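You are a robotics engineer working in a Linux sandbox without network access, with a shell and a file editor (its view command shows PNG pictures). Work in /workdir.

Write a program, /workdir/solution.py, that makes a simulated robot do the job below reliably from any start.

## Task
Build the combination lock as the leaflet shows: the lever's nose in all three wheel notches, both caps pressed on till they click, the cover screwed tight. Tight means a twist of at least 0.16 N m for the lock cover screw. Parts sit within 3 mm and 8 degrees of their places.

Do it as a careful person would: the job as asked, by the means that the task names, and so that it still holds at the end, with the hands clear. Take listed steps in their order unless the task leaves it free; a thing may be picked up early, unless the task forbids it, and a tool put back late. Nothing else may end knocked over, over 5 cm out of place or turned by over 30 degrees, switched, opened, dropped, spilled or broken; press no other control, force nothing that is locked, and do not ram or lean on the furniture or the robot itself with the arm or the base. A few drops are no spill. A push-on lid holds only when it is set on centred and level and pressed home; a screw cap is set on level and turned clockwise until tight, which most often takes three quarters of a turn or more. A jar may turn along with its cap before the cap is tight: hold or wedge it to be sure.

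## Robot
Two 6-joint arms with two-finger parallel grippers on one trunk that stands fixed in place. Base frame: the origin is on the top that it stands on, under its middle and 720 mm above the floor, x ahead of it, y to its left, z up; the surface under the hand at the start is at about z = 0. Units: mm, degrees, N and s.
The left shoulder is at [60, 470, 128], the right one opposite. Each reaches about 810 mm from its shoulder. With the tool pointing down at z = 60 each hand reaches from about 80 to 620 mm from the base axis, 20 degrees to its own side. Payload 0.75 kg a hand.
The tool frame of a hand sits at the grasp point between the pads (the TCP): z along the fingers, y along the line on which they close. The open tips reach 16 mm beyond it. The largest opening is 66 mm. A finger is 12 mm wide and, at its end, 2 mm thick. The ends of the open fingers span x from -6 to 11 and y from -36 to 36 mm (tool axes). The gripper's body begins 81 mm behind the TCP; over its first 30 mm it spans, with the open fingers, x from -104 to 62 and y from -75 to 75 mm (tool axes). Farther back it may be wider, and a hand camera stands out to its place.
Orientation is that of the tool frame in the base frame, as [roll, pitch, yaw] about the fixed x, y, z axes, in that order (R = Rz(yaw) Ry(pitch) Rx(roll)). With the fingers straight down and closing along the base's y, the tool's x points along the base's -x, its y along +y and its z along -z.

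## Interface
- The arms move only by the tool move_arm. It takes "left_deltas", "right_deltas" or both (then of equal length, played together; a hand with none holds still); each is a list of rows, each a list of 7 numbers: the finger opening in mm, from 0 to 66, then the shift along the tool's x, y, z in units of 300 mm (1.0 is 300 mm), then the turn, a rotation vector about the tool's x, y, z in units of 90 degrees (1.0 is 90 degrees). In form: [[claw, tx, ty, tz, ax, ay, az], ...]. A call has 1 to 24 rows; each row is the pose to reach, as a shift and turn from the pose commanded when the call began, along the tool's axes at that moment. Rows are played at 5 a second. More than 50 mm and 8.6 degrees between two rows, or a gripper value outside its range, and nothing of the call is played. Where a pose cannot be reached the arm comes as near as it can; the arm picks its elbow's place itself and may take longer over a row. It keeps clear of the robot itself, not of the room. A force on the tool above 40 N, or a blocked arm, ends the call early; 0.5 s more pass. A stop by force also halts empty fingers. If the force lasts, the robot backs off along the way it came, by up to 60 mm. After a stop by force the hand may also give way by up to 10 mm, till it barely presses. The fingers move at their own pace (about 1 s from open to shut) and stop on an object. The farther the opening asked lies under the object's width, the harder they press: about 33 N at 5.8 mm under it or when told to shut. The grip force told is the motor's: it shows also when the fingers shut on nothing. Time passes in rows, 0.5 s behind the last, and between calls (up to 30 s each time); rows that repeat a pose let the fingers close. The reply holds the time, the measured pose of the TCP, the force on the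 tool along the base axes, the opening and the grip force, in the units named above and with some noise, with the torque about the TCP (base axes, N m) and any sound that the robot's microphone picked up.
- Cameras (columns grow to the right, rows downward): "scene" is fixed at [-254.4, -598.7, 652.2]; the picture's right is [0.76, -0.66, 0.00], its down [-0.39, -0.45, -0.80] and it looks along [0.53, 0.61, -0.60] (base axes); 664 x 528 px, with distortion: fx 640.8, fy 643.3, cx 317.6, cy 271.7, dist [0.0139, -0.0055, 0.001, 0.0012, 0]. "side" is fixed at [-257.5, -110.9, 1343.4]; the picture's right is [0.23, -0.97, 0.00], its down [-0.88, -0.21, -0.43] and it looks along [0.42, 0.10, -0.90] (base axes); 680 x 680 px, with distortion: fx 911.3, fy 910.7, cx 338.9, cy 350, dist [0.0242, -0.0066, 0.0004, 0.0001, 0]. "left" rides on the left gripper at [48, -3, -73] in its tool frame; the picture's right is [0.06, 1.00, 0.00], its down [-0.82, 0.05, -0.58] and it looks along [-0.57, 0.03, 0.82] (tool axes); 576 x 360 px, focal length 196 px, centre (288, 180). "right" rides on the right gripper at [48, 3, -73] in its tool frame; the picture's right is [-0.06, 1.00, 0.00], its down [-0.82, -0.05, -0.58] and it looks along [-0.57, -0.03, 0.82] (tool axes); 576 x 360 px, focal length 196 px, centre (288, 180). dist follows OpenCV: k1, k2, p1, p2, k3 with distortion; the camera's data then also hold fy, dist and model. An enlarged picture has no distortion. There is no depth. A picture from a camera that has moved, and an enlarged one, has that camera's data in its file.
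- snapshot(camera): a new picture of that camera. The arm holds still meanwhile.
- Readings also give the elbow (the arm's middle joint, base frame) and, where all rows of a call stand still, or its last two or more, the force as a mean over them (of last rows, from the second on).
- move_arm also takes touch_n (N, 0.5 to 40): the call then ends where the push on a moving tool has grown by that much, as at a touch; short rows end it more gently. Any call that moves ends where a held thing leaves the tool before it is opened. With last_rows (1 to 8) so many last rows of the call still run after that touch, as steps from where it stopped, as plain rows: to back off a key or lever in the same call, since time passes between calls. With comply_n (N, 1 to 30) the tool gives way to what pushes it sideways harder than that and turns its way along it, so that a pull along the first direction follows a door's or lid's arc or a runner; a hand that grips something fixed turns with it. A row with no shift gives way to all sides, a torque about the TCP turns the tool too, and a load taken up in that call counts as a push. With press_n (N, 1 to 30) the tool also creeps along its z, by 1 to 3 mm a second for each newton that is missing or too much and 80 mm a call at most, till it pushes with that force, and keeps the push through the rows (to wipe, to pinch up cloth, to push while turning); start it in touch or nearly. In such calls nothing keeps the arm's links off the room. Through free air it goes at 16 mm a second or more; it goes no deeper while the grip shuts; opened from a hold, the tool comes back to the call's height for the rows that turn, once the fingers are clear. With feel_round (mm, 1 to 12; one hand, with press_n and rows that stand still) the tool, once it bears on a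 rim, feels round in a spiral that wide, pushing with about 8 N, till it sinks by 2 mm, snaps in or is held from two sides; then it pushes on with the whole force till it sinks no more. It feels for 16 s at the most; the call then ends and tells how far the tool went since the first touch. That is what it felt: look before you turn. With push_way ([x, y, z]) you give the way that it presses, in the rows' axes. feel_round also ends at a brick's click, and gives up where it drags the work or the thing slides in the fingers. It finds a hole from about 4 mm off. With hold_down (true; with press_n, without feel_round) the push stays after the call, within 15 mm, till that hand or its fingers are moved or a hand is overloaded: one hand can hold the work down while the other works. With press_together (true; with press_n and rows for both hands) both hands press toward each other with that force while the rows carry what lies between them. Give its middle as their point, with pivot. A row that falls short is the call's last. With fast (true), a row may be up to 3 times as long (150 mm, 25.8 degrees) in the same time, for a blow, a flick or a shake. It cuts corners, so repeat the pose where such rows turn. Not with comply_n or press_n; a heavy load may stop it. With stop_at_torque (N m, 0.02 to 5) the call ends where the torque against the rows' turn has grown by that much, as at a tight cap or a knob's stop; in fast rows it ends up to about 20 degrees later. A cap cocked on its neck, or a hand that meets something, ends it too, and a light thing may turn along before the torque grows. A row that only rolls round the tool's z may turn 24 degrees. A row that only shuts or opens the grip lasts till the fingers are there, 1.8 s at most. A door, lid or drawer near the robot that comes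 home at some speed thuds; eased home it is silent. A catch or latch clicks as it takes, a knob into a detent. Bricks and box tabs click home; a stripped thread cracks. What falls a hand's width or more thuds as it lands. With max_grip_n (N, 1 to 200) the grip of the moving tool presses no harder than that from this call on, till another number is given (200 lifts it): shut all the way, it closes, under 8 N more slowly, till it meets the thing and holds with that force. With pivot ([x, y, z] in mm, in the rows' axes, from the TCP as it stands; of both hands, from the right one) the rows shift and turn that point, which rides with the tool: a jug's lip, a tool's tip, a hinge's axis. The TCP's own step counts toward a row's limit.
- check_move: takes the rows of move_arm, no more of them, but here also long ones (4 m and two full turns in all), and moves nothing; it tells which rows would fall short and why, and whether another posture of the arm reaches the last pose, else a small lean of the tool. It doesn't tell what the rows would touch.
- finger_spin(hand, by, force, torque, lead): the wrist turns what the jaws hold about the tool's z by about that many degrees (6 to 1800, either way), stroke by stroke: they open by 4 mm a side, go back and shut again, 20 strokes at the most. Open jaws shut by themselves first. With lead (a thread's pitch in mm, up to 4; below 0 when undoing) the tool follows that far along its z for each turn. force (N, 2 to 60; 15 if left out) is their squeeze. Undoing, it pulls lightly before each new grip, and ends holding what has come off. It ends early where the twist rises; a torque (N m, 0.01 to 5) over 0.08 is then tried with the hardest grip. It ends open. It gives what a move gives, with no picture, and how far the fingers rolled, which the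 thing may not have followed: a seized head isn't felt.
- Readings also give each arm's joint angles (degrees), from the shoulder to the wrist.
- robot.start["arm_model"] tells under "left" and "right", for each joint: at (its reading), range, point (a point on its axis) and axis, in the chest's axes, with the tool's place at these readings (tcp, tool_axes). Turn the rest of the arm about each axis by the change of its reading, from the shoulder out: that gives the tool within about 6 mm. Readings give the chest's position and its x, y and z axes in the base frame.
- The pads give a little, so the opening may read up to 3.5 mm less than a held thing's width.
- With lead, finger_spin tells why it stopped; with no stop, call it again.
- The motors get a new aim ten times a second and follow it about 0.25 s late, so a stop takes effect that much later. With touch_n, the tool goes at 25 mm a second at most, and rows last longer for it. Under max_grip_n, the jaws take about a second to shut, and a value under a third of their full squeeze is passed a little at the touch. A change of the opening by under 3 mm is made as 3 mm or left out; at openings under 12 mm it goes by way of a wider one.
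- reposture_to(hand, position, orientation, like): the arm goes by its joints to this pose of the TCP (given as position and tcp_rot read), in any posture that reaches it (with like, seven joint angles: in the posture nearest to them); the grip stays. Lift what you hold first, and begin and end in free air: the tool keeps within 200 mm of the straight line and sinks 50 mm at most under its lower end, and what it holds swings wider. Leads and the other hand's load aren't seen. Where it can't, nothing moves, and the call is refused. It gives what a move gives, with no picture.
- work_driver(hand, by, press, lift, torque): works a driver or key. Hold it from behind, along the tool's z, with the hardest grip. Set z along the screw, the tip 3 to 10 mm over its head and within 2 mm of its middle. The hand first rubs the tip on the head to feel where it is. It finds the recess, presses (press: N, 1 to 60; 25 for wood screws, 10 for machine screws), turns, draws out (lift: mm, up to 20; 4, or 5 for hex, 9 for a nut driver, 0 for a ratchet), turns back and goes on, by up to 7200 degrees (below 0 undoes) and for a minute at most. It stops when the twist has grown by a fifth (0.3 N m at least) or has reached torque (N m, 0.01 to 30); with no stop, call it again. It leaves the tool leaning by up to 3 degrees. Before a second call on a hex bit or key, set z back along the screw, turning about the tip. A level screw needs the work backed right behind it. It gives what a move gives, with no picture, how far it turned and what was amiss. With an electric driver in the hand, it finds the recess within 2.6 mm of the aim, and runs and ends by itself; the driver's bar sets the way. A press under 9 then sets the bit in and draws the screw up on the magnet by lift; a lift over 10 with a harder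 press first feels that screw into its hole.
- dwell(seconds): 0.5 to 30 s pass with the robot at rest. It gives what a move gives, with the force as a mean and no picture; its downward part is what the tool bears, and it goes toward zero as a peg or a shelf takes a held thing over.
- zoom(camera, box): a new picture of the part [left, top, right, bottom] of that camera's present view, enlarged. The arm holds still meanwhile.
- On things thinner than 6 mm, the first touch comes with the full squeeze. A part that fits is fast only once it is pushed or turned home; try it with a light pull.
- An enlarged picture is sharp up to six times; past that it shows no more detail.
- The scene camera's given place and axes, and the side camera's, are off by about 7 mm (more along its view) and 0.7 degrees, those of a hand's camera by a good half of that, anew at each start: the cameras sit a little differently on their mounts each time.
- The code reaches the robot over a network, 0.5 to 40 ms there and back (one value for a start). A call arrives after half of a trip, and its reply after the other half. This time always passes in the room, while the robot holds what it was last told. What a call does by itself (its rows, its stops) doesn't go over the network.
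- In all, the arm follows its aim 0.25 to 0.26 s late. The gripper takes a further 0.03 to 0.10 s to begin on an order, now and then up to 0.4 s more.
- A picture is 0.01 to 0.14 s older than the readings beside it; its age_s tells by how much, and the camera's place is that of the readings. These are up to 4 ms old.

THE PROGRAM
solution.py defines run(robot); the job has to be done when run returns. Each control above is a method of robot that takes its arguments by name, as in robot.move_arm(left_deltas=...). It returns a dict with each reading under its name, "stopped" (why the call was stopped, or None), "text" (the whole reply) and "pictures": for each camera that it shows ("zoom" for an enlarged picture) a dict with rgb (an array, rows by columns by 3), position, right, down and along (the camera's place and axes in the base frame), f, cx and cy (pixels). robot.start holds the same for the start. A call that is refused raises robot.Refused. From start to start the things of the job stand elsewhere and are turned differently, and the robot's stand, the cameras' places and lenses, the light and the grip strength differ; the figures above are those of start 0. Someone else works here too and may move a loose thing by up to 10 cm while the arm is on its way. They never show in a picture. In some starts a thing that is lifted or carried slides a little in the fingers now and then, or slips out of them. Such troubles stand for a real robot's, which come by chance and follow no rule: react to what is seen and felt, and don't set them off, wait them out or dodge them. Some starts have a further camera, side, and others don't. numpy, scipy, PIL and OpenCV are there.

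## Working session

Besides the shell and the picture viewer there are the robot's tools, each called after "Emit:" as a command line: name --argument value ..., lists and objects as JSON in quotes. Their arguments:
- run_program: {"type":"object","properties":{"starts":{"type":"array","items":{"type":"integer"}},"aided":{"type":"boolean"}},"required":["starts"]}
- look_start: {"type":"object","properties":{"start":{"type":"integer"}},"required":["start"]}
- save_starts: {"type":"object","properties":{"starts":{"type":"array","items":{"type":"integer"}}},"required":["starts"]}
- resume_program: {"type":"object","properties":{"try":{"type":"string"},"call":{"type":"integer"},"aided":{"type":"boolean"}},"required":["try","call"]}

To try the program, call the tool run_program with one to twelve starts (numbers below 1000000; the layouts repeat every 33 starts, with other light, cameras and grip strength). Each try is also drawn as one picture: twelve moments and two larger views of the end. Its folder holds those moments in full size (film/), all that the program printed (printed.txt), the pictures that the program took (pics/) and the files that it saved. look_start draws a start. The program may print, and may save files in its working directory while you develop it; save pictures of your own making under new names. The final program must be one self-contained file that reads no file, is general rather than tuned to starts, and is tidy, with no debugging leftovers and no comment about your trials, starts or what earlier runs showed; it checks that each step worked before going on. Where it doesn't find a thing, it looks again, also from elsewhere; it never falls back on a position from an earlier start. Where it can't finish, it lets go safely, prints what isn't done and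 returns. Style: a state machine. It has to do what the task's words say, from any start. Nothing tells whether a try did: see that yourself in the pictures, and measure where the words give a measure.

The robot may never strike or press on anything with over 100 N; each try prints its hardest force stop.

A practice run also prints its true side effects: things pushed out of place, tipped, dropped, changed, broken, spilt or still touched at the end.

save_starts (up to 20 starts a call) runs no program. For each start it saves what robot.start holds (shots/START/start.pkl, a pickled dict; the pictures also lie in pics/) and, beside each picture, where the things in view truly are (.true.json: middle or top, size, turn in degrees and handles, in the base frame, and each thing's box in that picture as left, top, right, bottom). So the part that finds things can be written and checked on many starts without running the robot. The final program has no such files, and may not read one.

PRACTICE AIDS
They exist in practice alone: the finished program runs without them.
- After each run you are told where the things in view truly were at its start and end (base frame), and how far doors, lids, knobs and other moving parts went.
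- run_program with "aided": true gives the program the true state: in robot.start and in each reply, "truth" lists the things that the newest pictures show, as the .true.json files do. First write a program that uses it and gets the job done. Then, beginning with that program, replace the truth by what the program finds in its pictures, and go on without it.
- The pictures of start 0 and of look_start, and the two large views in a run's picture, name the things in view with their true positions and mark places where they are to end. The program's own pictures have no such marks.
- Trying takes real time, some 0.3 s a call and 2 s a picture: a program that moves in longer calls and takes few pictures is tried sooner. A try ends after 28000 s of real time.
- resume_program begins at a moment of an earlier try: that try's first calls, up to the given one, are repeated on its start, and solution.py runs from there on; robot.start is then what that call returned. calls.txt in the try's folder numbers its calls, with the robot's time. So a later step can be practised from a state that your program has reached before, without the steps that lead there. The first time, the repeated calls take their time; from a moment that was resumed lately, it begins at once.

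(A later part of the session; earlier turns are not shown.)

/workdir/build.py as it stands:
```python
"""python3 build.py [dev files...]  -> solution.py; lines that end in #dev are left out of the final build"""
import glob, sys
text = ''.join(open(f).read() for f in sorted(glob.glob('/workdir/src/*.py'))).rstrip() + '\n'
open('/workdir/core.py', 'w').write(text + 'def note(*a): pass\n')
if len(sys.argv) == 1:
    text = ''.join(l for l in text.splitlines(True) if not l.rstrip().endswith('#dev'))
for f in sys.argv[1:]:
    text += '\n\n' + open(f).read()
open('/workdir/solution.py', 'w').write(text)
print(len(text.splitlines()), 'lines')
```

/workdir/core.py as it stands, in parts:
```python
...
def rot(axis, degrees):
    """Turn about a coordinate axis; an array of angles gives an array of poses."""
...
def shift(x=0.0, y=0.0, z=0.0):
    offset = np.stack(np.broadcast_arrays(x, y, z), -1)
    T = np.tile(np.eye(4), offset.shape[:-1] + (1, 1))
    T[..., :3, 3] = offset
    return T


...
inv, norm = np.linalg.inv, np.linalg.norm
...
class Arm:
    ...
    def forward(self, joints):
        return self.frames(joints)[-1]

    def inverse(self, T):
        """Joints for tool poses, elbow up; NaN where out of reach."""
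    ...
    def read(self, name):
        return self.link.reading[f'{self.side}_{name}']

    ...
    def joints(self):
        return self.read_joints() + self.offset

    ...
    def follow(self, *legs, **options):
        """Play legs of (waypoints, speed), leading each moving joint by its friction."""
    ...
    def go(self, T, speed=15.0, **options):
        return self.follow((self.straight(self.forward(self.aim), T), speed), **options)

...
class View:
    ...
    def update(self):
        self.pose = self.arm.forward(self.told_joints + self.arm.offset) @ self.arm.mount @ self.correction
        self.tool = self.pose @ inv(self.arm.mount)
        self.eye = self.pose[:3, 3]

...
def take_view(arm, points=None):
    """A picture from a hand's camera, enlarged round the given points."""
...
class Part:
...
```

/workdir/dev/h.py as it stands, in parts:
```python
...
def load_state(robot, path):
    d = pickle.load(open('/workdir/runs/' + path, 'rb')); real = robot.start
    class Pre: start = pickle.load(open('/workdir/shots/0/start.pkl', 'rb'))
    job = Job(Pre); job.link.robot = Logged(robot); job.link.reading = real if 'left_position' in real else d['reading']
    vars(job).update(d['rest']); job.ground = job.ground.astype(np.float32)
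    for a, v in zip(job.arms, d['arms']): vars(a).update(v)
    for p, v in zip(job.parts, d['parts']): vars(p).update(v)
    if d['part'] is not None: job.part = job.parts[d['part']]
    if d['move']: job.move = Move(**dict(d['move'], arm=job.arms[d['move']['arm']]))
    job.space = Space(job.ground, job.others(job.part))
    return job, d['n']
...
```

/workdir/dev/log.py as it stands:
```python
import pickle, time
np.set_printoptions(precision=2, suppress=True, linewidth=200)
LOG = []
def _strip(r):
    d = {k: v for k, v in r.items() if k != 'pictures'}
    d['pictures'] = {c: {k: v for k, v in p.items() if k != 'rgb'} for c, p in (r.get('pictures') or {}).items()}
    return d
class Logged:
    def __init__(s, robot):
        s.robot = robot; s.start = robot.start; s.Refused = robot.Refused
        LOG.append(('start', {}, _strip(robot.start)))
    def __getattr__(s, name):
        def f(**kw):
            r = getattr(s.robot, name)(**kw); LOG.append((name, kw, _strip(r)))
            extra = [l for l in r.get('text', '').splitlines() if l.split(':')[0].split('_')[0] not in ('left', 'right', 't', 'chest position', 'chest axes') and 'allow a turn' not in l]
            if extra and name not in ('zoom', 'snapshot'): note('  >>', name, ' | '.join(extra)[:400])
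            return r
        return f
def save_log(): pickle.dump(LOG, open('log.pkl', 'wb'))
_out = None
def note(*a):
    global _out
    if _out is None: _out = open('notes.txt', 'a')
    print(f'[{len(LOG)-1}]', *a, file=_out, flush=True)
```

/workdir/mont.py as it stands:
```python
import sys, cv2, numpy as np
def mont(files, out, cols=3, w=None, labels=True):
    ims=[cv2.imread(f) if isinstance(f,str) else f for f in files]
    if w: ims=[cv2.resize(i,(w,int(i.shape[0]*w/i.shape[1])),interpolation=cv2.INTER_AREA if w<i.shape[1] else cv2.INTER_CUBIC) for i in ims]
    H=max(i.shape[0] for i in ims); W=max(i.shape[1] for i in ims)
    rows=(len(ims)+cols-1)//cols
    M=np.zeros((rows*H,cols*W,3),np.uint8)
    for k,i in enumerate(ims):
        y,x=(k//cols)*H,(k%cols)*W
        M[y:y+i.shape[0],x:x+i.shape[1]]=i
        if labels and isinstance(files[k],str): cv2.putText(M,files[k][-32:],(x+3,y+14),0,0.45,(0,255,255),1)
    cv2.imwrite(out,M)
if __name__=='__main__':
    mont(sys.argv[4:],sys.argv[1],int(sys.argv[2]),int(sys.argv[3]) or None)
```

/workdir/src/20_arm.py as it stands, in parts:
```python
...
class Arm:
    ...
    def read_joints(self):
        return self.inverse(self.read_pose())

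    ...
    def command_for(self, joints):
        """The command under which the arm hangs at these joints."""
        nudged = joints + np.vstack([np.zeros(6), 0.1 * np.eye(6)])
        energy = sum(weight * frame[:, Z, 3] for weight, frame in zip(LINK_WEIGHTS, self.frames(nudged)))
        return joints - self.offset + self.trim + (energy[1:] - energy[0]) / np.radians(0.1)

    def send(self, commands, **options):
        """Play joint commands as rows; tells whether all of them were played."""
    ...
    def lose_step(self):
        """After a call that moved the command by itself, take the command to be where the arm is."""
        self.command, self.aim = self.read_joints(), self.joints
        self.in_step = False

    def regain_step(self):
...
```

```bash
cd /workdir/runs/023_start0 && cat notes.txt; ls pics *.jpg; python3 ../../mont.py ../../pics/m1.png 4 400 ov*.jpg $(ls pics/*.png | tail -9)
```

```text
[2] PLAN 18.389366385472055 [ 33.22  29.23  90.63  18.63  52.92 -70.49] [ 53.13   8.92  91.85  34.66  47.13 -53.53]
[5]   land [-1.84  0.48  0.67] [ 0.2  -0.47  0.66 -0.01 -0.57 -0.21]
[6]   fit 1 DRIVER [ 0.52  0.52 -0.82 -0.06 -0.   -0.09] score 0.59 n 194
[7]   land [ 0.99 -0.17  1.18] [ 0.02 -0.03 -0.26 -0.37  0.2   0.64]
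[8]   land [ 0.02 -0.57 -0.59] [-0.19  0.19 -0.19  0.32  0.4  -0.61]
[9]   grip 26.2 33.2 miss [-0.73  0.   -1.02]
[12]   land [-1.93 -0.16 -0.11] [ 0.3  -0.25  0.3  -0.43 -0.24  0.22]
[14]   land [0.5  0.12 0.28] [ 0.09 -0.1  -0.02 -0.34 -0.3   0.29]
[15]   fit 2 DRIVER [-0.79  2.65 -0.94  1.18 -1.25 -0.  ] score 0.50 n 92
[15] in giver [ 1.41  4.73 -0.89  1.18 -1.25 -0.  ]
[17] near [ -0.81  -1.23 -26.4    0.19  -0.07   0.17]
[18] there [ 0.16 -0.57 -0.52  0.15 -0.1   0.12]
[21] grip 25.2 32.9 [ 0.64 -0.09 -0.08 -0.05  0.11  0.36] [-1.0, -2.2, 0.4] [-4.4, 5.9, -0.2]
[23] width 25.2
[24] STATE 539 handed
[24] q [ 68.5   29.64  46.99  -0.   100.36  -0.  ] [ 68.5   33.06  35.08  -0.   108.86  -0.  ]
[26]   land [-1.48 -1.14 -6.11] [0.17 0.64 0.09 0.08 0.15 0.15]
[28]   fit 3 DRIVER [-1.67 -0.11  1.92  0.53 -0.8   0.  ] score 0.47 n 266
[28]   fit 4 DRIVER [ 0.09 -0.18  0.01  0.16  0.09  0.  ] score 0.47 n 266
[28] held [[ -0.     1.     0.01  -1.83]
 [  1.    -0.     0.01  -1.5 ]
 [  0.01   0.01  -1.   142.91]
 [  0.     0.     0.     1.  ]]
[28]   fit 5 SCREW [-0.17 -0.64 -0.02 -0.   -0.   -0.  ] score 0.67 n 111
[29]   land [-0.02 -0.42 -1.79] [ 0.03  0.07  0.23 -0.02 -0.22  0.16]
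[30]   land [ 0.69 -0.41  0.44] [-0.14  0.44 -0.83  0.2   0.57 -0.18]
[31]   land [-0.62  0.09  0.78] [ 0.19 -0.05 -0.07 -0.33  0.11  0.06]
[32]   land [0.47 0.48 0.02] [-0.07  0.   -0.01 -0.01  0.09 -0.04]
[33] STATE 548 aimed
[34]   >> work_driver turned: 0.0 | stopped: the bit has slid off the head
[34] t: 922.1
left_position: [224.4, 23.3, 212.1]
left_tcp_rot: [161.9, 37.4, 105.6]
left_wrist_force: [-0.3, -2.4, -3.2]
left_torque: [0.13, -0.04, 0.11]
left_grip_width: 25.2
left_grip_force: 33.2
left_joint angles: [78.2, 1.4, 0.0, 100.8, -29.3, 45.4, 24.7]
left_elbow: [74.0, 405.1, 425.9]
right_position: [295.5, -384.4, 233.2]
right_tcp_rot: [-178.7, -0.3, -156.8]
right_wrist_force: [0.4, 0.1, 0.2]
right_torque: [0.03, -0.03, 0.06]
right_grip_width: 41.3
right_grip_force: 0.1
right_joint angles: [21.1, -20.4, 0.0, 109.8, -1.3, 90.8, -2.3]
right_elbow: [14.9, -486.9, 429.9]
chest position: [-0.1, 0.0, 128.1]
chest axes: [[1.0, 0.0, 0.0], [0.0, 1.0, 0.0], [0.0, 0.0, 1.0]]
turned: 0.0
stopped: the bit has slid off the head 21.800000000000068 [ 42.81 -37.17  12.43]
ov001.jpg
ov002.jpg
ov003.jpg
ov004.jpg
ov005.jpg

pics:
584_zoom.json
584_zoom.png
593_zoom.json
593_zoom.png
597_scene.json
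597_scene.png
598_right.json
598_right.png
605_zoom.json
605_zoom.png
606_zoom.json
606_zoom.png
611_zoom.json
611_zoom.png
613_zoom.json
613_zoom.png
614_scene.json
614_scene.png
```

View /workdir/pics/m1.png

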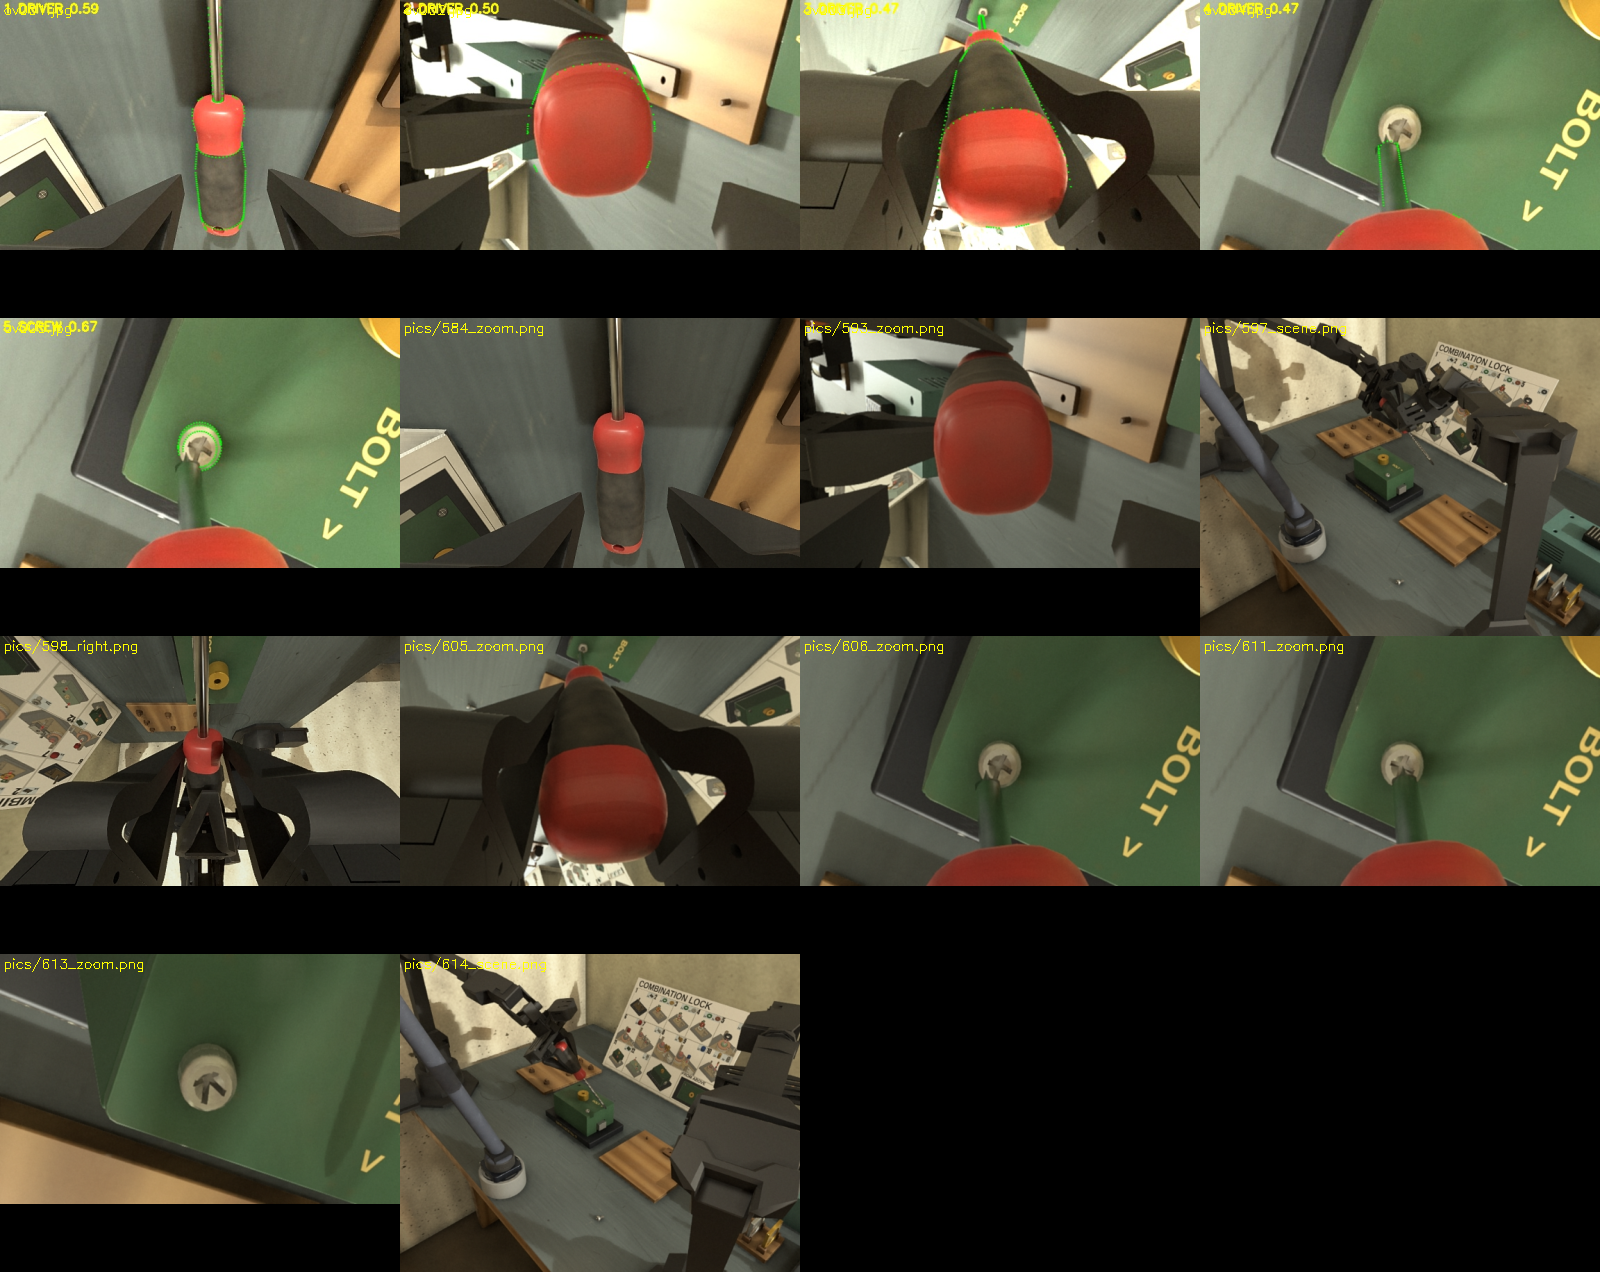

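```bash
cd /workdir
cp dev/e9.py dev/e10.py
python3 - <<'E'
p='/workdir/dev/h.py'; s=open(p).read()
s=s.replace("    for p, v in zip(job.parts, d['parts']): vars(p).update(v)","    if len(d['parts']) > len(job.parts): job.parts.append(Part('screwdriver', driver, np.eye(4), 0))\n    for p, v in zip(job.parts, d['parts']): vars(p).update(v)")
open(p,'w').write(s)
E
cat > dev/e9.py <<'E'
def run(robot):
    job, n = load_state(robot, '023_start0/state_548.pkl'); arm = job.left
    try:
        T = shift(z=-5) @ arm.forward(arm.aim); P = T @ job.held; head = P[:3, 3]
        def show(tag):
            note(tag, 'tip', (arm.pose @ job.held)[:3, 3] - head, 'j6', round(arm.joints[5], 1), arm.read('wrist_force'), arm.read('torque'), arm.read('grip_width'))
        def pic(): take_view(arm, head + 22 * np.vstack([np.eye(3), -np.eye(3)]))
        arm.go(shift(z=-4) @ T, 3); show('in 4')
        arm.go(shift(z=-10) @ T, 3); show('in 10'); pic()
        turn = 0
        for thr in (0.16, 0.2, 0.25, 0.3, 0.4):
            for rep in range(2):
                poses = shift(z=-10) @ P @ rot(Z, -turn - np.arange(4, 97, 4.)) @ inv(job.held)
                j0 = arm.joints[5]
                if abs(arm.inverse(poses[-1])[5]) > 170: break
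                done = arm.follow((arm.inverse(poses), 5), stop_at_torque=thr)
                show(f'thr {thr} done {done}'); pic()
                turn += abs(arm.joints[5] - j0)
                if not done:
                    arm.go(shift(z=-10) @ P @ rot(Z, -turn + 3) @ inv(job.held), 3); show('again'); break
        arm.go(shift(z=15) @ P @ rot(Z, -turn + 3) @ inv(job.held), 4); show('out'); pic(); take_view(arm)
    finally:
        save_log()
E
python3 build.py dev/log.py dev/h.py dev/e9.py
```

```text
1346 lines
```

Emit:
resume_program --try "023_start0" --call 548

```text
start 0: the program ran to its end; ended at 997 s after 37 calls; force stops 0; side effects: sl driver is still touched; picture: runs/024_start0/film.png
truly, at the start (base frame, mm): brass lock wheel middle [409.0, 357.0, 21.0], turned -58.0 degrees; wheel spacer middle [490.0, 366.0, 20.0], turned -93.0 degrees; steel lock wheel middle [320.0, 271.0, 21.0], turned -153.0 degrees; wheel spacer middle [487.0, 308.0, 20.0], turned -93.0 degrees; copper lock wheel middle [324.0, 361.0, 21.0], turned -23.0 degrees; wheel spacer middle [484.0, 250.0, 20.0], turned -93.0 degrees; drive disc middle [405.0, 267.0, 21.0], turned -93.0 degrees; lock bolt middle [150.0, -320.0, 18.0], turned -67.0 degrees; lock lever middle [143.0, 115.0, 12.0], turned -61.0 degrees; relock spring middle [377.0, -324.0, 8.0], turned -1.0 degrees; relock plunger middle [394.0, -52.0, 11.0], turned 170.0 degrees; lock cover middle [437.0, 51.0, 39.0], turned 79.0 degrees; post cap middle [161.0, 56.0, 6.0], turned 44.0 degrees; lever cap middle [167.0, -217.0, 6.0], turned -114.0 degrees; lock cover screw middle [192.0, -88.0, 4.0], turned 26.0 degrees; lock cover screw middle [98.0, -219.0, 4.0], turned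 -57.0 degrees
truly, at the end (base frame, mm): lock bolt middle [278.0, 5.0, 47.0], turned -90.0 degrees; lock cover middle [277.0, 49.0, 62.0], turned -90.0 degrees; lock cover screw middle [247.0, -4.0, 81.0], turned 82.0 degrees; lock cover screw middle [98.0, -219.0, 4.0], turned -57.0 degrees; red cross-head screwdriver middle [242.0, 7.0, 224.0], turned -107.0 degrees; lamp mirror middle [295.0, -384.0, 37.0], turned -90.0 degrees; green heat filter middle [295.0, -353.0, 37.0], turned -90.0 degrees; colour slide middle [295.0, -415.0, 37.0], turned -90.0 degrees; steel-framed lens middle [295.0, -446.0, 37.0], turned -90.0 degrees; brass-framed lens middle [295.0, -477.0, 37.0], turned -90.0 degrees; lamp hood middle [425.0, -445.0, 50.0], turned -90.0 degrees; lens rack middle [295.0, -415.0, 13.0], turned -90.0 degrees; lock plate middle [278.0, 50.0, 41.0], turned -90.0 degrees; lock parts board middle [295.0, -175.0, 9.0], turned -90.0 degrees; projector base middle [293.0, -682.0, 59.0], turned -90.0 degrees; lock leaflet middle [634.0, 50.0, 133.0], turned -90.0 degrees
```

```bash
cd /workdir/runs/024_start0 && cat notes.txt; python3 ../../mont.py ../../pics/m1.png 4 400 $(ls pics/*.png | tail -12)
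```

```text
[1] in 4 tip [-0.29  0.12  0.47] j6 -0.2 [4.9, -13.4, 7.2] [0.21, 0.07, 0.03] 25.2
[2] in 10 tip [ 0.04 -0.28  0.06] j6 -0.2 [2.8, -7.2, 8.1] [0.3, 0.11, -0.03] 25.2
[4]   >> move_arm stopped in row 9 (left hand): the torque grew by the amount asked; the commanded pose is now the measured one
[4] thr 0.16 done False tip [ 0.14 -0.86 -1.25] j6 -42.0 [-2.8, 7.7, -5.8] [-0.24, -0.19, -0.07] 25.2
[6] again tip [-0.05 -4.18  6.54] j6 -38.8 [-1.8, 6.6, -2.6] [0.09, -0.01, -0.1] 25.2
[7] thr 0.2 done True tip [-0.29 -3.26  1.87] j6 -138.2 [4.3, -13.2, 3.2] [0.08, 0.06, 0.08] 25.2
[12] thr 0.2 done True tip [ 1.25 -2.93  6.6 ] j6 122.2 [-2.8, 5.4, -3.0] [0.1, 0.0, 0.13] 25.2
[15] thr 0.25 done True tip [-0.71 -2.09  1.61] j6 -138.1 [-0.4, 0.6, -3.4] [-0.09, -0.01, 0.06] 25.2
[19] thr 0.25 done True tip [ 0.64 -3.26  1.83] j6 -38.2 [3.9, -9.0, 1.3] [0.12, -0.04, 0.1] 25.2
[21] thr 0.3 done True tip [ 0.83 -3.67  1.68] j6 -138.3 [5.0, -14.0, 4.0] [0.07, 0.12, 0.05] 25.2
[26] thr 0.3 done True tip [ 1.88 -5.02  7.06] j6 121.7 [-1.0, 0.1, 0.2] [0.06, 0.07, 0.09] 24.5
[29] thr 0.4 done True tip [ 0.47 -3.25  1.04] j6 -138.4 [3.5, -9.6, 0.7] [-0.06, 0.02, 0.05] 24.5
[33] thr 0.4 done True tip [ 1.42 -2.5   0.83] j6 -38.1 [6.0, -13.0, 4.4] [0.09, 0.03, 0.09] 24.5
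[35] out tip [ 0.82 -1.25 31.71] j6 -39.4 [-5.7, 14.7, -7.3] [-0.05, 0.03, 0.07] 24.5
```

View /workdir/pics/m1.png

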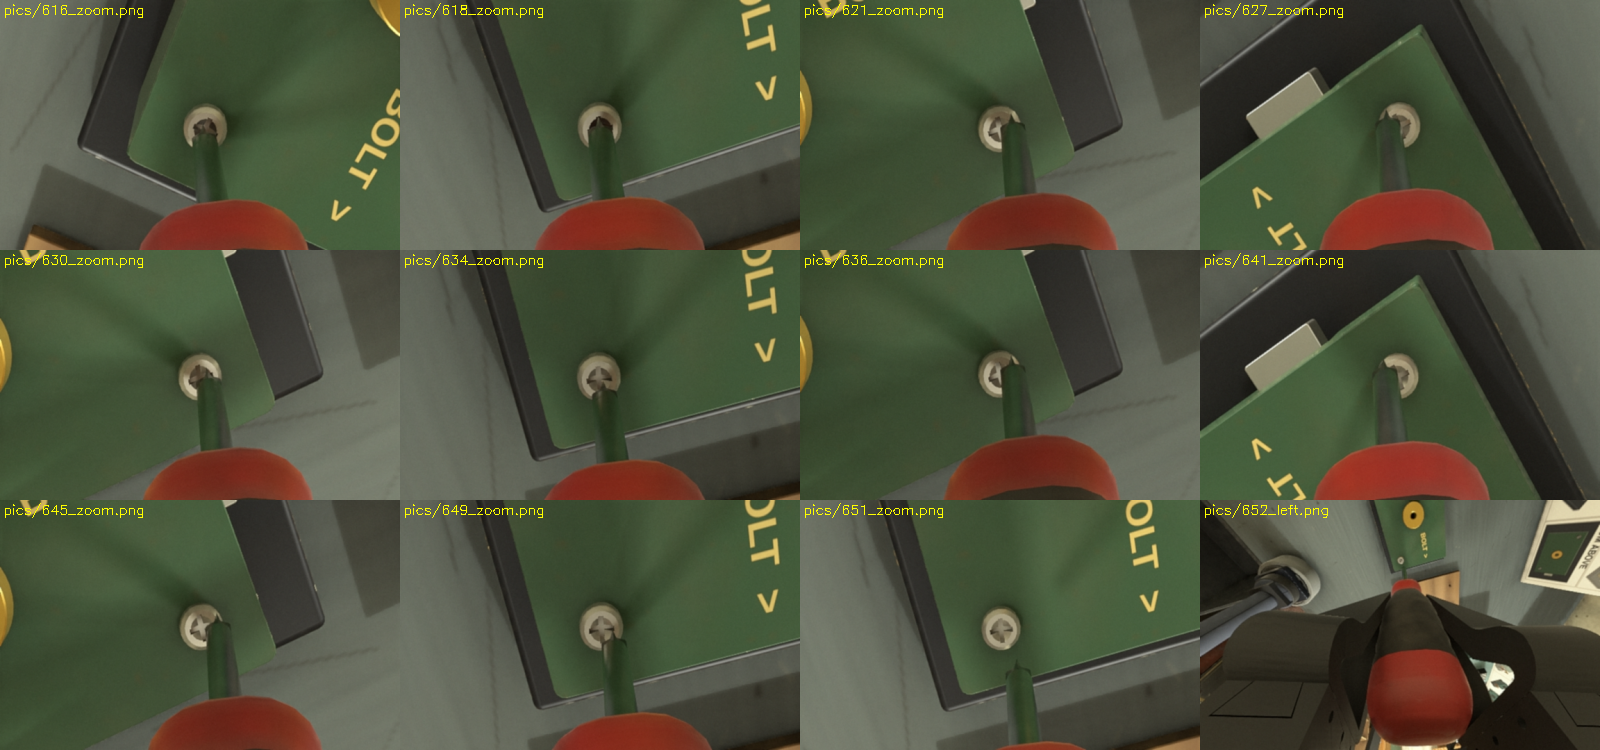

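```bash
cd /workdir && python3 - <<'E'
p='/workdir/src/20_arm.py'; s=open(p).read()
s=s.replace('''        """After a call that moved the command by itself, take the command to be where the arm is."""
        self.command, self.aim = self.read_joints(), self.joints
        self.in_step = False
''','''        """After a stop the robot holds the arm where it is; count further rows from there."""
        self.aim = self.joints
        self.command, self.in_step = self.command_for(self.aim), False
''')
open(p,'w').write(s)
E
cat > dev/e9.py <<'E'
def run(robot):
    job, n = load_state(robot, '023_start0/state_548.pkl'); arm = job.left
    try:
        T = shift(z=-5) @ arm.forward(arm.aim); P = T @ job.held; head = P[:3, 3]
        def show(tag):
            note(tag, 'tip', (arm.pose @ job.held)[:3, 3] - head, 'j6', round(arm.joints[5], 1), arm.read('wrist_force'), arm.read('torque'), arm.read('grip_width'))
        def pic(): take_view(arm, head + 22 * np.vstack([np.eye(3), -np.eye(3)]))
        arm.go(shift(z=-12) @ T, 3); show('in 12'); pic()
        for thr in (0.22, 0.3, 0.4, 0.5, 0.7):
            turn = abs(arm.joints[5])
            poses = shift(z=-12) @ P @ rot(Z, -turn - np.arange(3, 73, 3.)) @ inv(job.held)
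            if turn > 95: break
            done = arm.send([arm.command_for(q) for q in arm.inverse(poses)], stop_at_torque=thr)
            if done: arm.aim = arm.inverse(poses[-1])
            show(f'thr {thr} done {done}'); pic()
            if not done:
                arm.go(shift(z=-12) @ P @ rot(Z, -abs(arm.joints[5]) + 3) @ inv(job.held), 3); show('again')
        arm.go(shift(z=15) @ P @ rot(Z, -abs(arm.joints[5]) + 3) @ inv(job.held), 4); show('out'); pic(); take_view(arm)
    finally:
        save_log()
E
python3 build.py dev/log.py dev/h.py dev/e9.py
```

```text
1343 lines
```

Emit:
resume_program --try "023_start0" --call 548

```text
start 0: the program ran to its end; ended at 926 s after 20 calls; force stops 0; side effects: sl driver is still touched; picture: runs/025_start0/film.png
truly, at the start (base frame, mm): brass lock wheel middle [409.0, 357.0, 21.0], turned -58.0 degrees; wheel spacer middle [490.0, 366.0, 20.0], turned -93.0 degrees; steel lock wheel middle [320.0, 271.0, 21.0], turned -153.0 degrees; wheel spacer middle [487.0, 308.0, 20.0], turned -93.0 degrees; copper lock wheel middle [324.0, 361.0, 21.0], turned -23.0 degrees; wheel spacer middle [484.0, 250.0, 20.0], turned -93.0 degrees; drive disc middle [405.0, 267.0, 21.0], turned -93.0 degrees; lock bolt middle [150.0, -320.0, 18.0], turned -67.0 degrees; lock lever middle [143.0, 115.0, 12.0], turned -61.0 degrees; relock spring middle [377.0, -324.0, 8.0], turned -1.0 degrees; relock plunger middle [394.0, -52.0, 11.0], turned 170.0 degrees; lock cover middle [437.0, 51.0, 39.0], turned 79.0 degrees; post cap middle [161.0, 56.0, 6.0], turned 44.0 degrees; lever cap middle [167.0, -217.0, 6.0], turned -114.0 degrees; lock cover screw middle [192.0, -88.0, 4.0], turned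 26.0 degrees; lock cover screw middle [98.0, -219.0, 4.0], turned -57.0 degrees
truly, at the end (base frame, mm): lock bolt middle [278.0, 5.0, 47.0], turned -90.0 degrees; lock cover middle [277.0, 49.0, 62.0], turned -90.0 degrees; lock cover screw middle [247.0, -4.0, 81.0], turned 47.0 degrees; lock cover screw middle [98.0, -219.0, 4.0], turned -57.0 degrees; red cross-head screwdriver middle [242.0, 7.0, 203.0], turned -179.0 degrees; lamp mirror middle [295.0, -384.0, 37.0], turned -90.0 degrees; green heat filter middle [295.0, -353.0, 37.0], turned -90.0 degrees; colour slide middle [295.0, -415.0, 37.0], turned -90.0 degrees; steel-framed lens middle [295.0, -446.0, 37.0], turned -90.0 degrees; brass-framed lens middle [295.0, -477.0, 37.0], turned -90.0 degrees; lamp hood middle [425.0, -445.0, 50.0], turned -90.0 degrees; lens rack middle [295.0, -415.0, 13.0], turned -90.0 degrees; lock plate middle [278.0, 50.0, 41.0], turned -90.0 degrees; lock parts board middle [295.0, -175.0, 9.0], turned -90.0 degrees; projector base middle [293.0, -682.0, 59.0], turned -90.0 degrees; lock leaflet middle [634.0, 50.0, 133.0], turned -90.0 degrees
```

```bash
cd /workdir/runs/025_start0 && cat notes.txt; python3 ../../mont.py ../../pics/m1.png 4 400 $(ls pics/*.png | tail -8)
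```

```text
[1] in 12 tip [-0.19  0.25 -0.1 ] j6 -0.1 [2.7, -9.6, 10.6] [0.31, 0.11, 0.05] 25.2
[3]   >> move_arm stopped in row 16 (left hand): the torque grew by the amount asked; the commanded pose is now the measured one
[3] thr 0.22 done False tip [ 0.08 -1.83 -1.39] j6 -44.9 [1.3, -3.0, 2.7] [0.04, 0.19, -0.08] 25.2
[5] again tip [ 0.05 -1.44 -1.33] j6 -41.6 [0.8, -0.6, 13.1] [0.09, 0.17, -0.11] 25.2
[6]   >> move_arm stopped in row 4 (left hand): the torque grew by the amount asked; the commanded pose is now the measured one
[6] thr 0.3 done False tip [-0.24 -1.91 -1.34] j6 -46.6 [0.8, -2.9, 2.4] [0.05, 0.17, -0.09] 25.2
[8] again tip [-0.06 -2.12 -1.31] j6 -43.2 [0.4, -3.0, 16.3] [0.29, 0.21, -0.11] 25.2
[9]   >> move_arm stopped in row 5 (left hand): the torque grew by the amount asked; the commanded pose is now the measured one
[9] thr 0.4 done False tip [-0.35 -2.25 -1.22] j6 -52.9 [3.1, -10.3, 8.6] [0.42, 0.09, 0.0] 25.2
[11] again tip [ 0.04 -2.03 -1.23] j6 -49.4 [-3.7, 7.5, 7.4] [-0.15, 0.23, -0.12] 25.2
[12]   >> move_arm stopped in row 5 (left hand): the torque grew by the amount asked; the commanded pose is now the measured one
[12] thr 0.5 done False tip [-0.34 -2.27 -1.24] j6 -58.7 [4.1, -9.6, 7.6] [0.4, 0.13, -0.05] 25.2
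[14] again tip [-0.01 -2.3  -1.23] j6 -55.6 [-3.5, 7.7, 8.7] [-0.07, 0.17, -0.1] 25.2
[15]   >> move_arm stopped in row 10 (left hand): the torque grew by the amount asked; the commanded pose is now the measured one
[15] thr 0.7 done False tip [ 0.64 -3.24 -1.41] j6 -80.8 [4.1, -8.4, 8.1] [0.35, 0.14, -0.07] 25.4
[17] again tip [ 0.83 -3.17 -1.5 ] j6 -77.5 [-3.3, 6.4, 6.6] [-0.36, -0.06, -0.09] 25.4
[18] out tip [-0.5   0.42 13.95] j6 -74.5 [-5.5, 13.2, -7.5] [-0.04, -0.03, -0.09] 25.4
```

View /workdir/pics/m1.png

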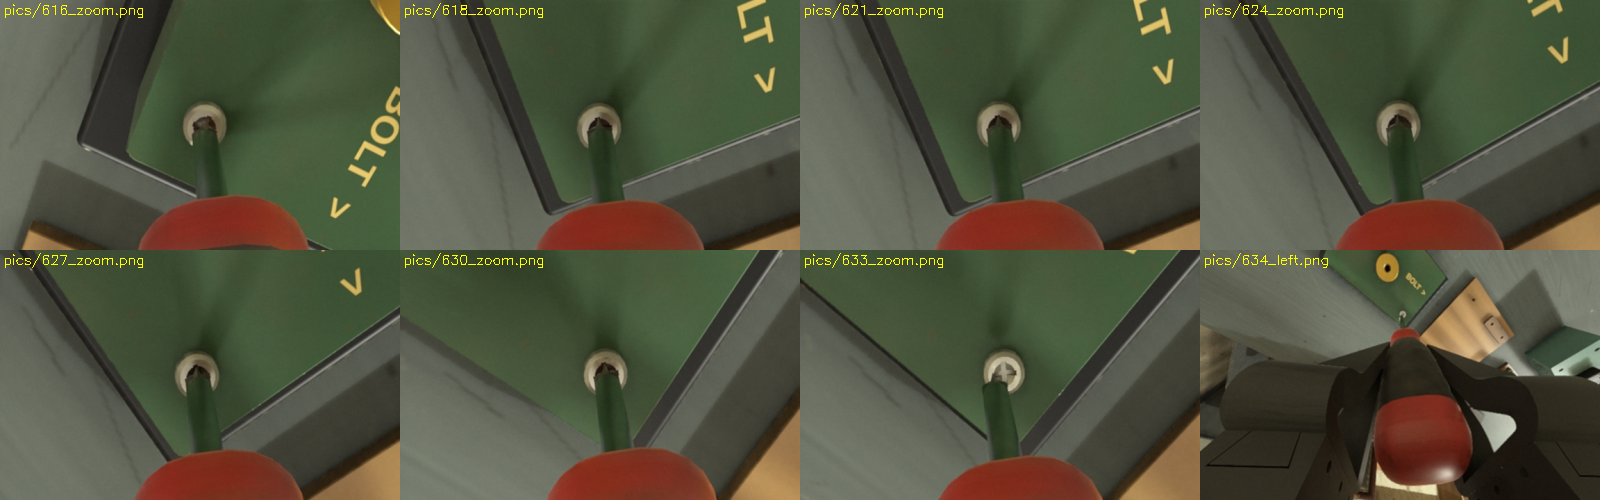

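```bash
cd /workdir
ls runs/021_start0; cut -c1-170 runs/021_start0/notes.txt | head -60; cut -c1-200 runs/020_start0/notes.txt | head -20; cut -c1-200 runs/019_start0/notes.txt | head -40
```

```text
calls.txt
film
film.png
log.pkl
notes.txt
ov001.jpg
ov002.jpg
ov003.jpg
ov004.jpg
ov005.jpg
ov006.jpg
ov007.jpg
ov008.jpg
ov009.jpg
ov010.jpg
pics
printed.txt
solution.py
state_452.pkl
state_461.pkl
state_470.pkl
state_479.pkl
state_488.pkl
state_497.pkl
state_506.pkl
state_515.pkl
state_524.pkl
state_533.pkl
[4]   fit 1 SCREW [-0.06  0.06 -0.97 -0.01 -0.01 -0.  ] score 0.41 n 155
[9] stroke 0 [-0.77 -1.76 -3.88] 9.6 33.2 [(0.06, np.float64(-0.49)), (0.14, np.float64(-0.73)), (0.16, np.float64(-0.59)), (0.15, np.float64(-0.72))] [ 0.73 -2.05 -4.29]
[9] STATE 452 spun
[13]   fit 2 SCREW [-0.1   0.13 -1.02 -0.02 -0.01 -0.  ] score 0.42 n 156
[18] stroke 1 [ 1.45 -0.46 -3.78] 9.6 33.1 [(0.12, np.float64(-0.65)), (0.02, np.float64(-0.42)), (0.1, np.float64(-0.57)), (0.11, np.float64(-0.46))] [ 0.04  0.13 -4.48]
[18] STATE 461 spun
[22]   fit 3 SCREW [-0.06  0.07 -1.49 -0.01 -0.01 -0.  ] score 0.39 n 155
[27] stroke 2 [-0.97 -1.87 -5.37] 9.6 32.8 [(0.15, np.float64(-0.63)), (0.15, np.float64(-0.52)), (0.17, np.float64(-0.46)), (0.17, np.float64(-0.72))] [ 0.33 -1.97 -5.67
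[27] STATE 470 spun
[31]   fit 4 SCREW [-0.01  0.   -1.29 -0.   -0.   -0.  ] score 0.41 n 156
[36] stroke 3 [ 0.63 -2.17 -5.67] 9.6 32.6 [(0.08, np.float64(-0.74)), (0.11, np.float64(-0.78)), (0.2, np.float64(-0.75)), (0.13, np.float64(-0.67))] [ 0.34 -0.88 -5.57]
[36] STATE 479 spun
[40]   fit 5 SCREW [-0.06  0.08 -1.68 -0.01 -0.01 -0.  ] score 0.40 n 155
[45] stroke 4 [ 0.23 -1.87 -5.48] 9.6 32.9 [(0.11, np.float64(-0.39)), (0.17, np.float64(-0.47)), (0.15, np.float64(-0.73)), (0.13, np.float64(-0.73))] [ 0.34 -0.97 -5.57
[45] STATE 488 spun
[49]   fit 6 SCREW [ 0.01  0.   -1.44  0.   -0.01 -0.  ] score 0.42 n 156
[54] stroke 5 [ 1.33 -2.17 -5.58] 9.6 32.6 [(0.13, np.float64(-0.77)), (0.16, np.float64(-0.76)), (0.11, np.float64(-0.62)), (0.15, np.float64(-0.77))] [ 0.24 -0.48 -5.57
[54] STATE 497 spun
[58]   fit 7 SCREW [-0.   -0.01 -0.99 -0.01  0.    0.  ] score 0.41 n 155
[63] stroke 6 [ 0.74 -0.88 -5.58] 9.6 32.5 [(0.14, np.float64(-0.55)), (0.12, np.float64(-0.73)), (0.18, np.float64(-0.91)), (0.1, np.float64(-0.74))] [ 0.24 -0.38 -5.57]
[63] STATE 506 spun
[67]   fit 8 SCREW [-0.   -0.01 -2.04  0.   -0.   -0.  ] score 0.41 n 153
[72] stroke 7 [-0.88 -1.77 -4.78] 9.4 33.0 [(0.12, np.float64(-0.32)), (0.09, np.float64(-0.46)), (0.19, np.float64(-0.76)), (0.16, np.float64(-0.81))] [-0.05  0.33 -4.67
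[72] STATE 515 spun
[76]   fit 9 SCREW [ 0.02 -0.02 -3.03  0.    0.    0.  ] score 0.41 n 155
[79]   >> move_arm stopped in row 5 (right hand): the held thing left the tool; the commanded pose is now the measured one
[81] stroke 8 [ 0.24 -0.07 -4.68] 9.1 25.1 [(0.16, np.float64(-0.3)), (-0.03, np.float64(-0.36)), (0.05, np.float64(-0.41)), (0.21, np.float64(-0.91))] [ -1.65 -13.54  -4
[81] STATE 524 spun
[85]   fit 10 SCREW [-0.19  0.24 -2.69 -0.03 -0.02 -0.  ] score 0.56 n 151
[90] stroke 9 [1.06 1.9  7.07] 0.0 25.5 [(0.07, np.float64(-0.17)), (0.1, np.float64(-0.11)), (0.07, np.float64(-0.32)), (0.09, np.float64(-0.13))] [-0.03  4.01  7.09] [-
[90] STATE 533 spun
[0] [0.1 0.1 0.  0.  0.  0.  0.  0.  0.  0.  0.  0.  0.  0.1 0.1 0.1 0.1 0.2 0.2 0.2 0.3 0.3 0.7 1.5 inf inf 2.2 1.1 0.5 0.3 0.3 0.2 0.2 0.2 0.1 0.1] [  68.   58.   48.   38.   28.   18.    8.   -2.  
   98.   88.   78.]
[2]   land [-0.75 -0.03  1.33] [ 0.06 -0.15  0.    0.05  0.09 -0.13]
[3]   fit 1 SCREW [ 0.89  0.9  -0.11  0.18 -0.03 -0.  ] score 0.64 n 151
[4]   land [ 0.55 -0.12  1.12] [-0.   -0.14  0.03 -0.16 -0.05 -0.02]
[5]   land [-1.55  0.17 -1.26] [ 0.08  0.07  0.13  0.24 -0.05  0.3 ]
[6]   land [-0.14  0.08  0.54] [-0.04 -0.06 -0.    0.14  0.01 -0.  ]
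[6] STATE 443 ready
[7]   >> finger_spin fingers rolled: 232.0 | strokes: 6
[7] ['chest axes: [[1.0, 0.0, 0.0], [0.0, 1.0, 0.0], [0.0, 0.0, 1.0]]', 'fingers rolled: 232.0', 'strokes: 6'] z [-4.64  2.79 -4.9 ] [ 68.19  32.6   66.69   1.47  81.69 173.94] 65.8 [-0.9, 6.6, 5.8] [
[8] STATE 445 spun
[9]   >> finger_spin fingers rolled: 3.0 | strokes: 3 | stopped: the arm has no room for the strokes
[9] ['fingers rolled: 3.0', 'strokes: 3', 'stopped: the arm has no room for the strokes'] z [ 1.29  0.82 -2.9 ] [ 67.45  32.69  66.15   1.56  82.25 173.88] 9.8 [0.8, 3.7, 0.5] [-0.14, -0.01, 0.12] 854
[10] STATE 447 spun
[11]   >> finger_spin fingers rolled: 25.0 | strokes: 2
[11] ['chest axes: [[1.0, 0.0, 0.0], [0.0, 1.0, 0.0], [0.0, 0.0, 1.0]]', 'fingers rolled: 25.0', 'strokes: 2'] z [ 1.39  0.52 -4.67] [ 67.25  32.83  66.26   2.    82.17 171.53] 66.0 [-0.3, -1.9, 3.1] 
[12] STATE 449 spun
[0] diverged? [-0.7   0.73  0.8 ] 9.6
[1]   land [-0.96  0.09 -2.32] [ 0.12  0.03  0.4  -0.03 -0.37  0.47]
[2]   fit 1 COVER [ 0.51 -0.68  0.12  0.15  0.02 -0.55] score 0.58 n 194
[3]   land [0.85 0.36 1.7 ] [-0.17 -0.02 -0.37  0.24  0.21 -0.31]
[4]   land [-1.26  0.54  1.38] [ 0.18 -0.15  0.01 -0.08  0.   -0.02]
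[5]   land [ 0.63 -0.89 -0.33] [ 0.01 -0.13  0.36 -0.29 -0.18  0.02]
[6]   land [ 0.83 -0.78 -0.92] [-0.09  0.09  0.05 -0.05  0.07 -0.06]
[7]   push 1 [ 0.41 -0.35  0.59] [0.7, 2.2, 2.6] 9.6
[7] height 1.587295213518317
[8]   push -2 [ 1.   -0.59  0.9 ] [0.4, 1.2, 2.4] 9.6
[8] height -1.1091555983114603
[9]   push -5 [ 0.91 -0.2   3.3 ] [0.1, -1.6, 5.6] 9.6
[9] height -1.7110648948878548
[10]   push -8 [ 0.81 -0.21  6.28] [-0.8, 2.8, 11.4] 9.6
[10] height -1.67819144524789
[11] STATE 433 pushed
[15]   fit 2 SCREW [-0.38  1.58 -1.12 -2.5   1.15 -0.  ] score 0.75 n 130
[15] stands [-0.21 -1.17 -2.41  2.67 -0.26 -0.45]
[15] STATE 437 released
```

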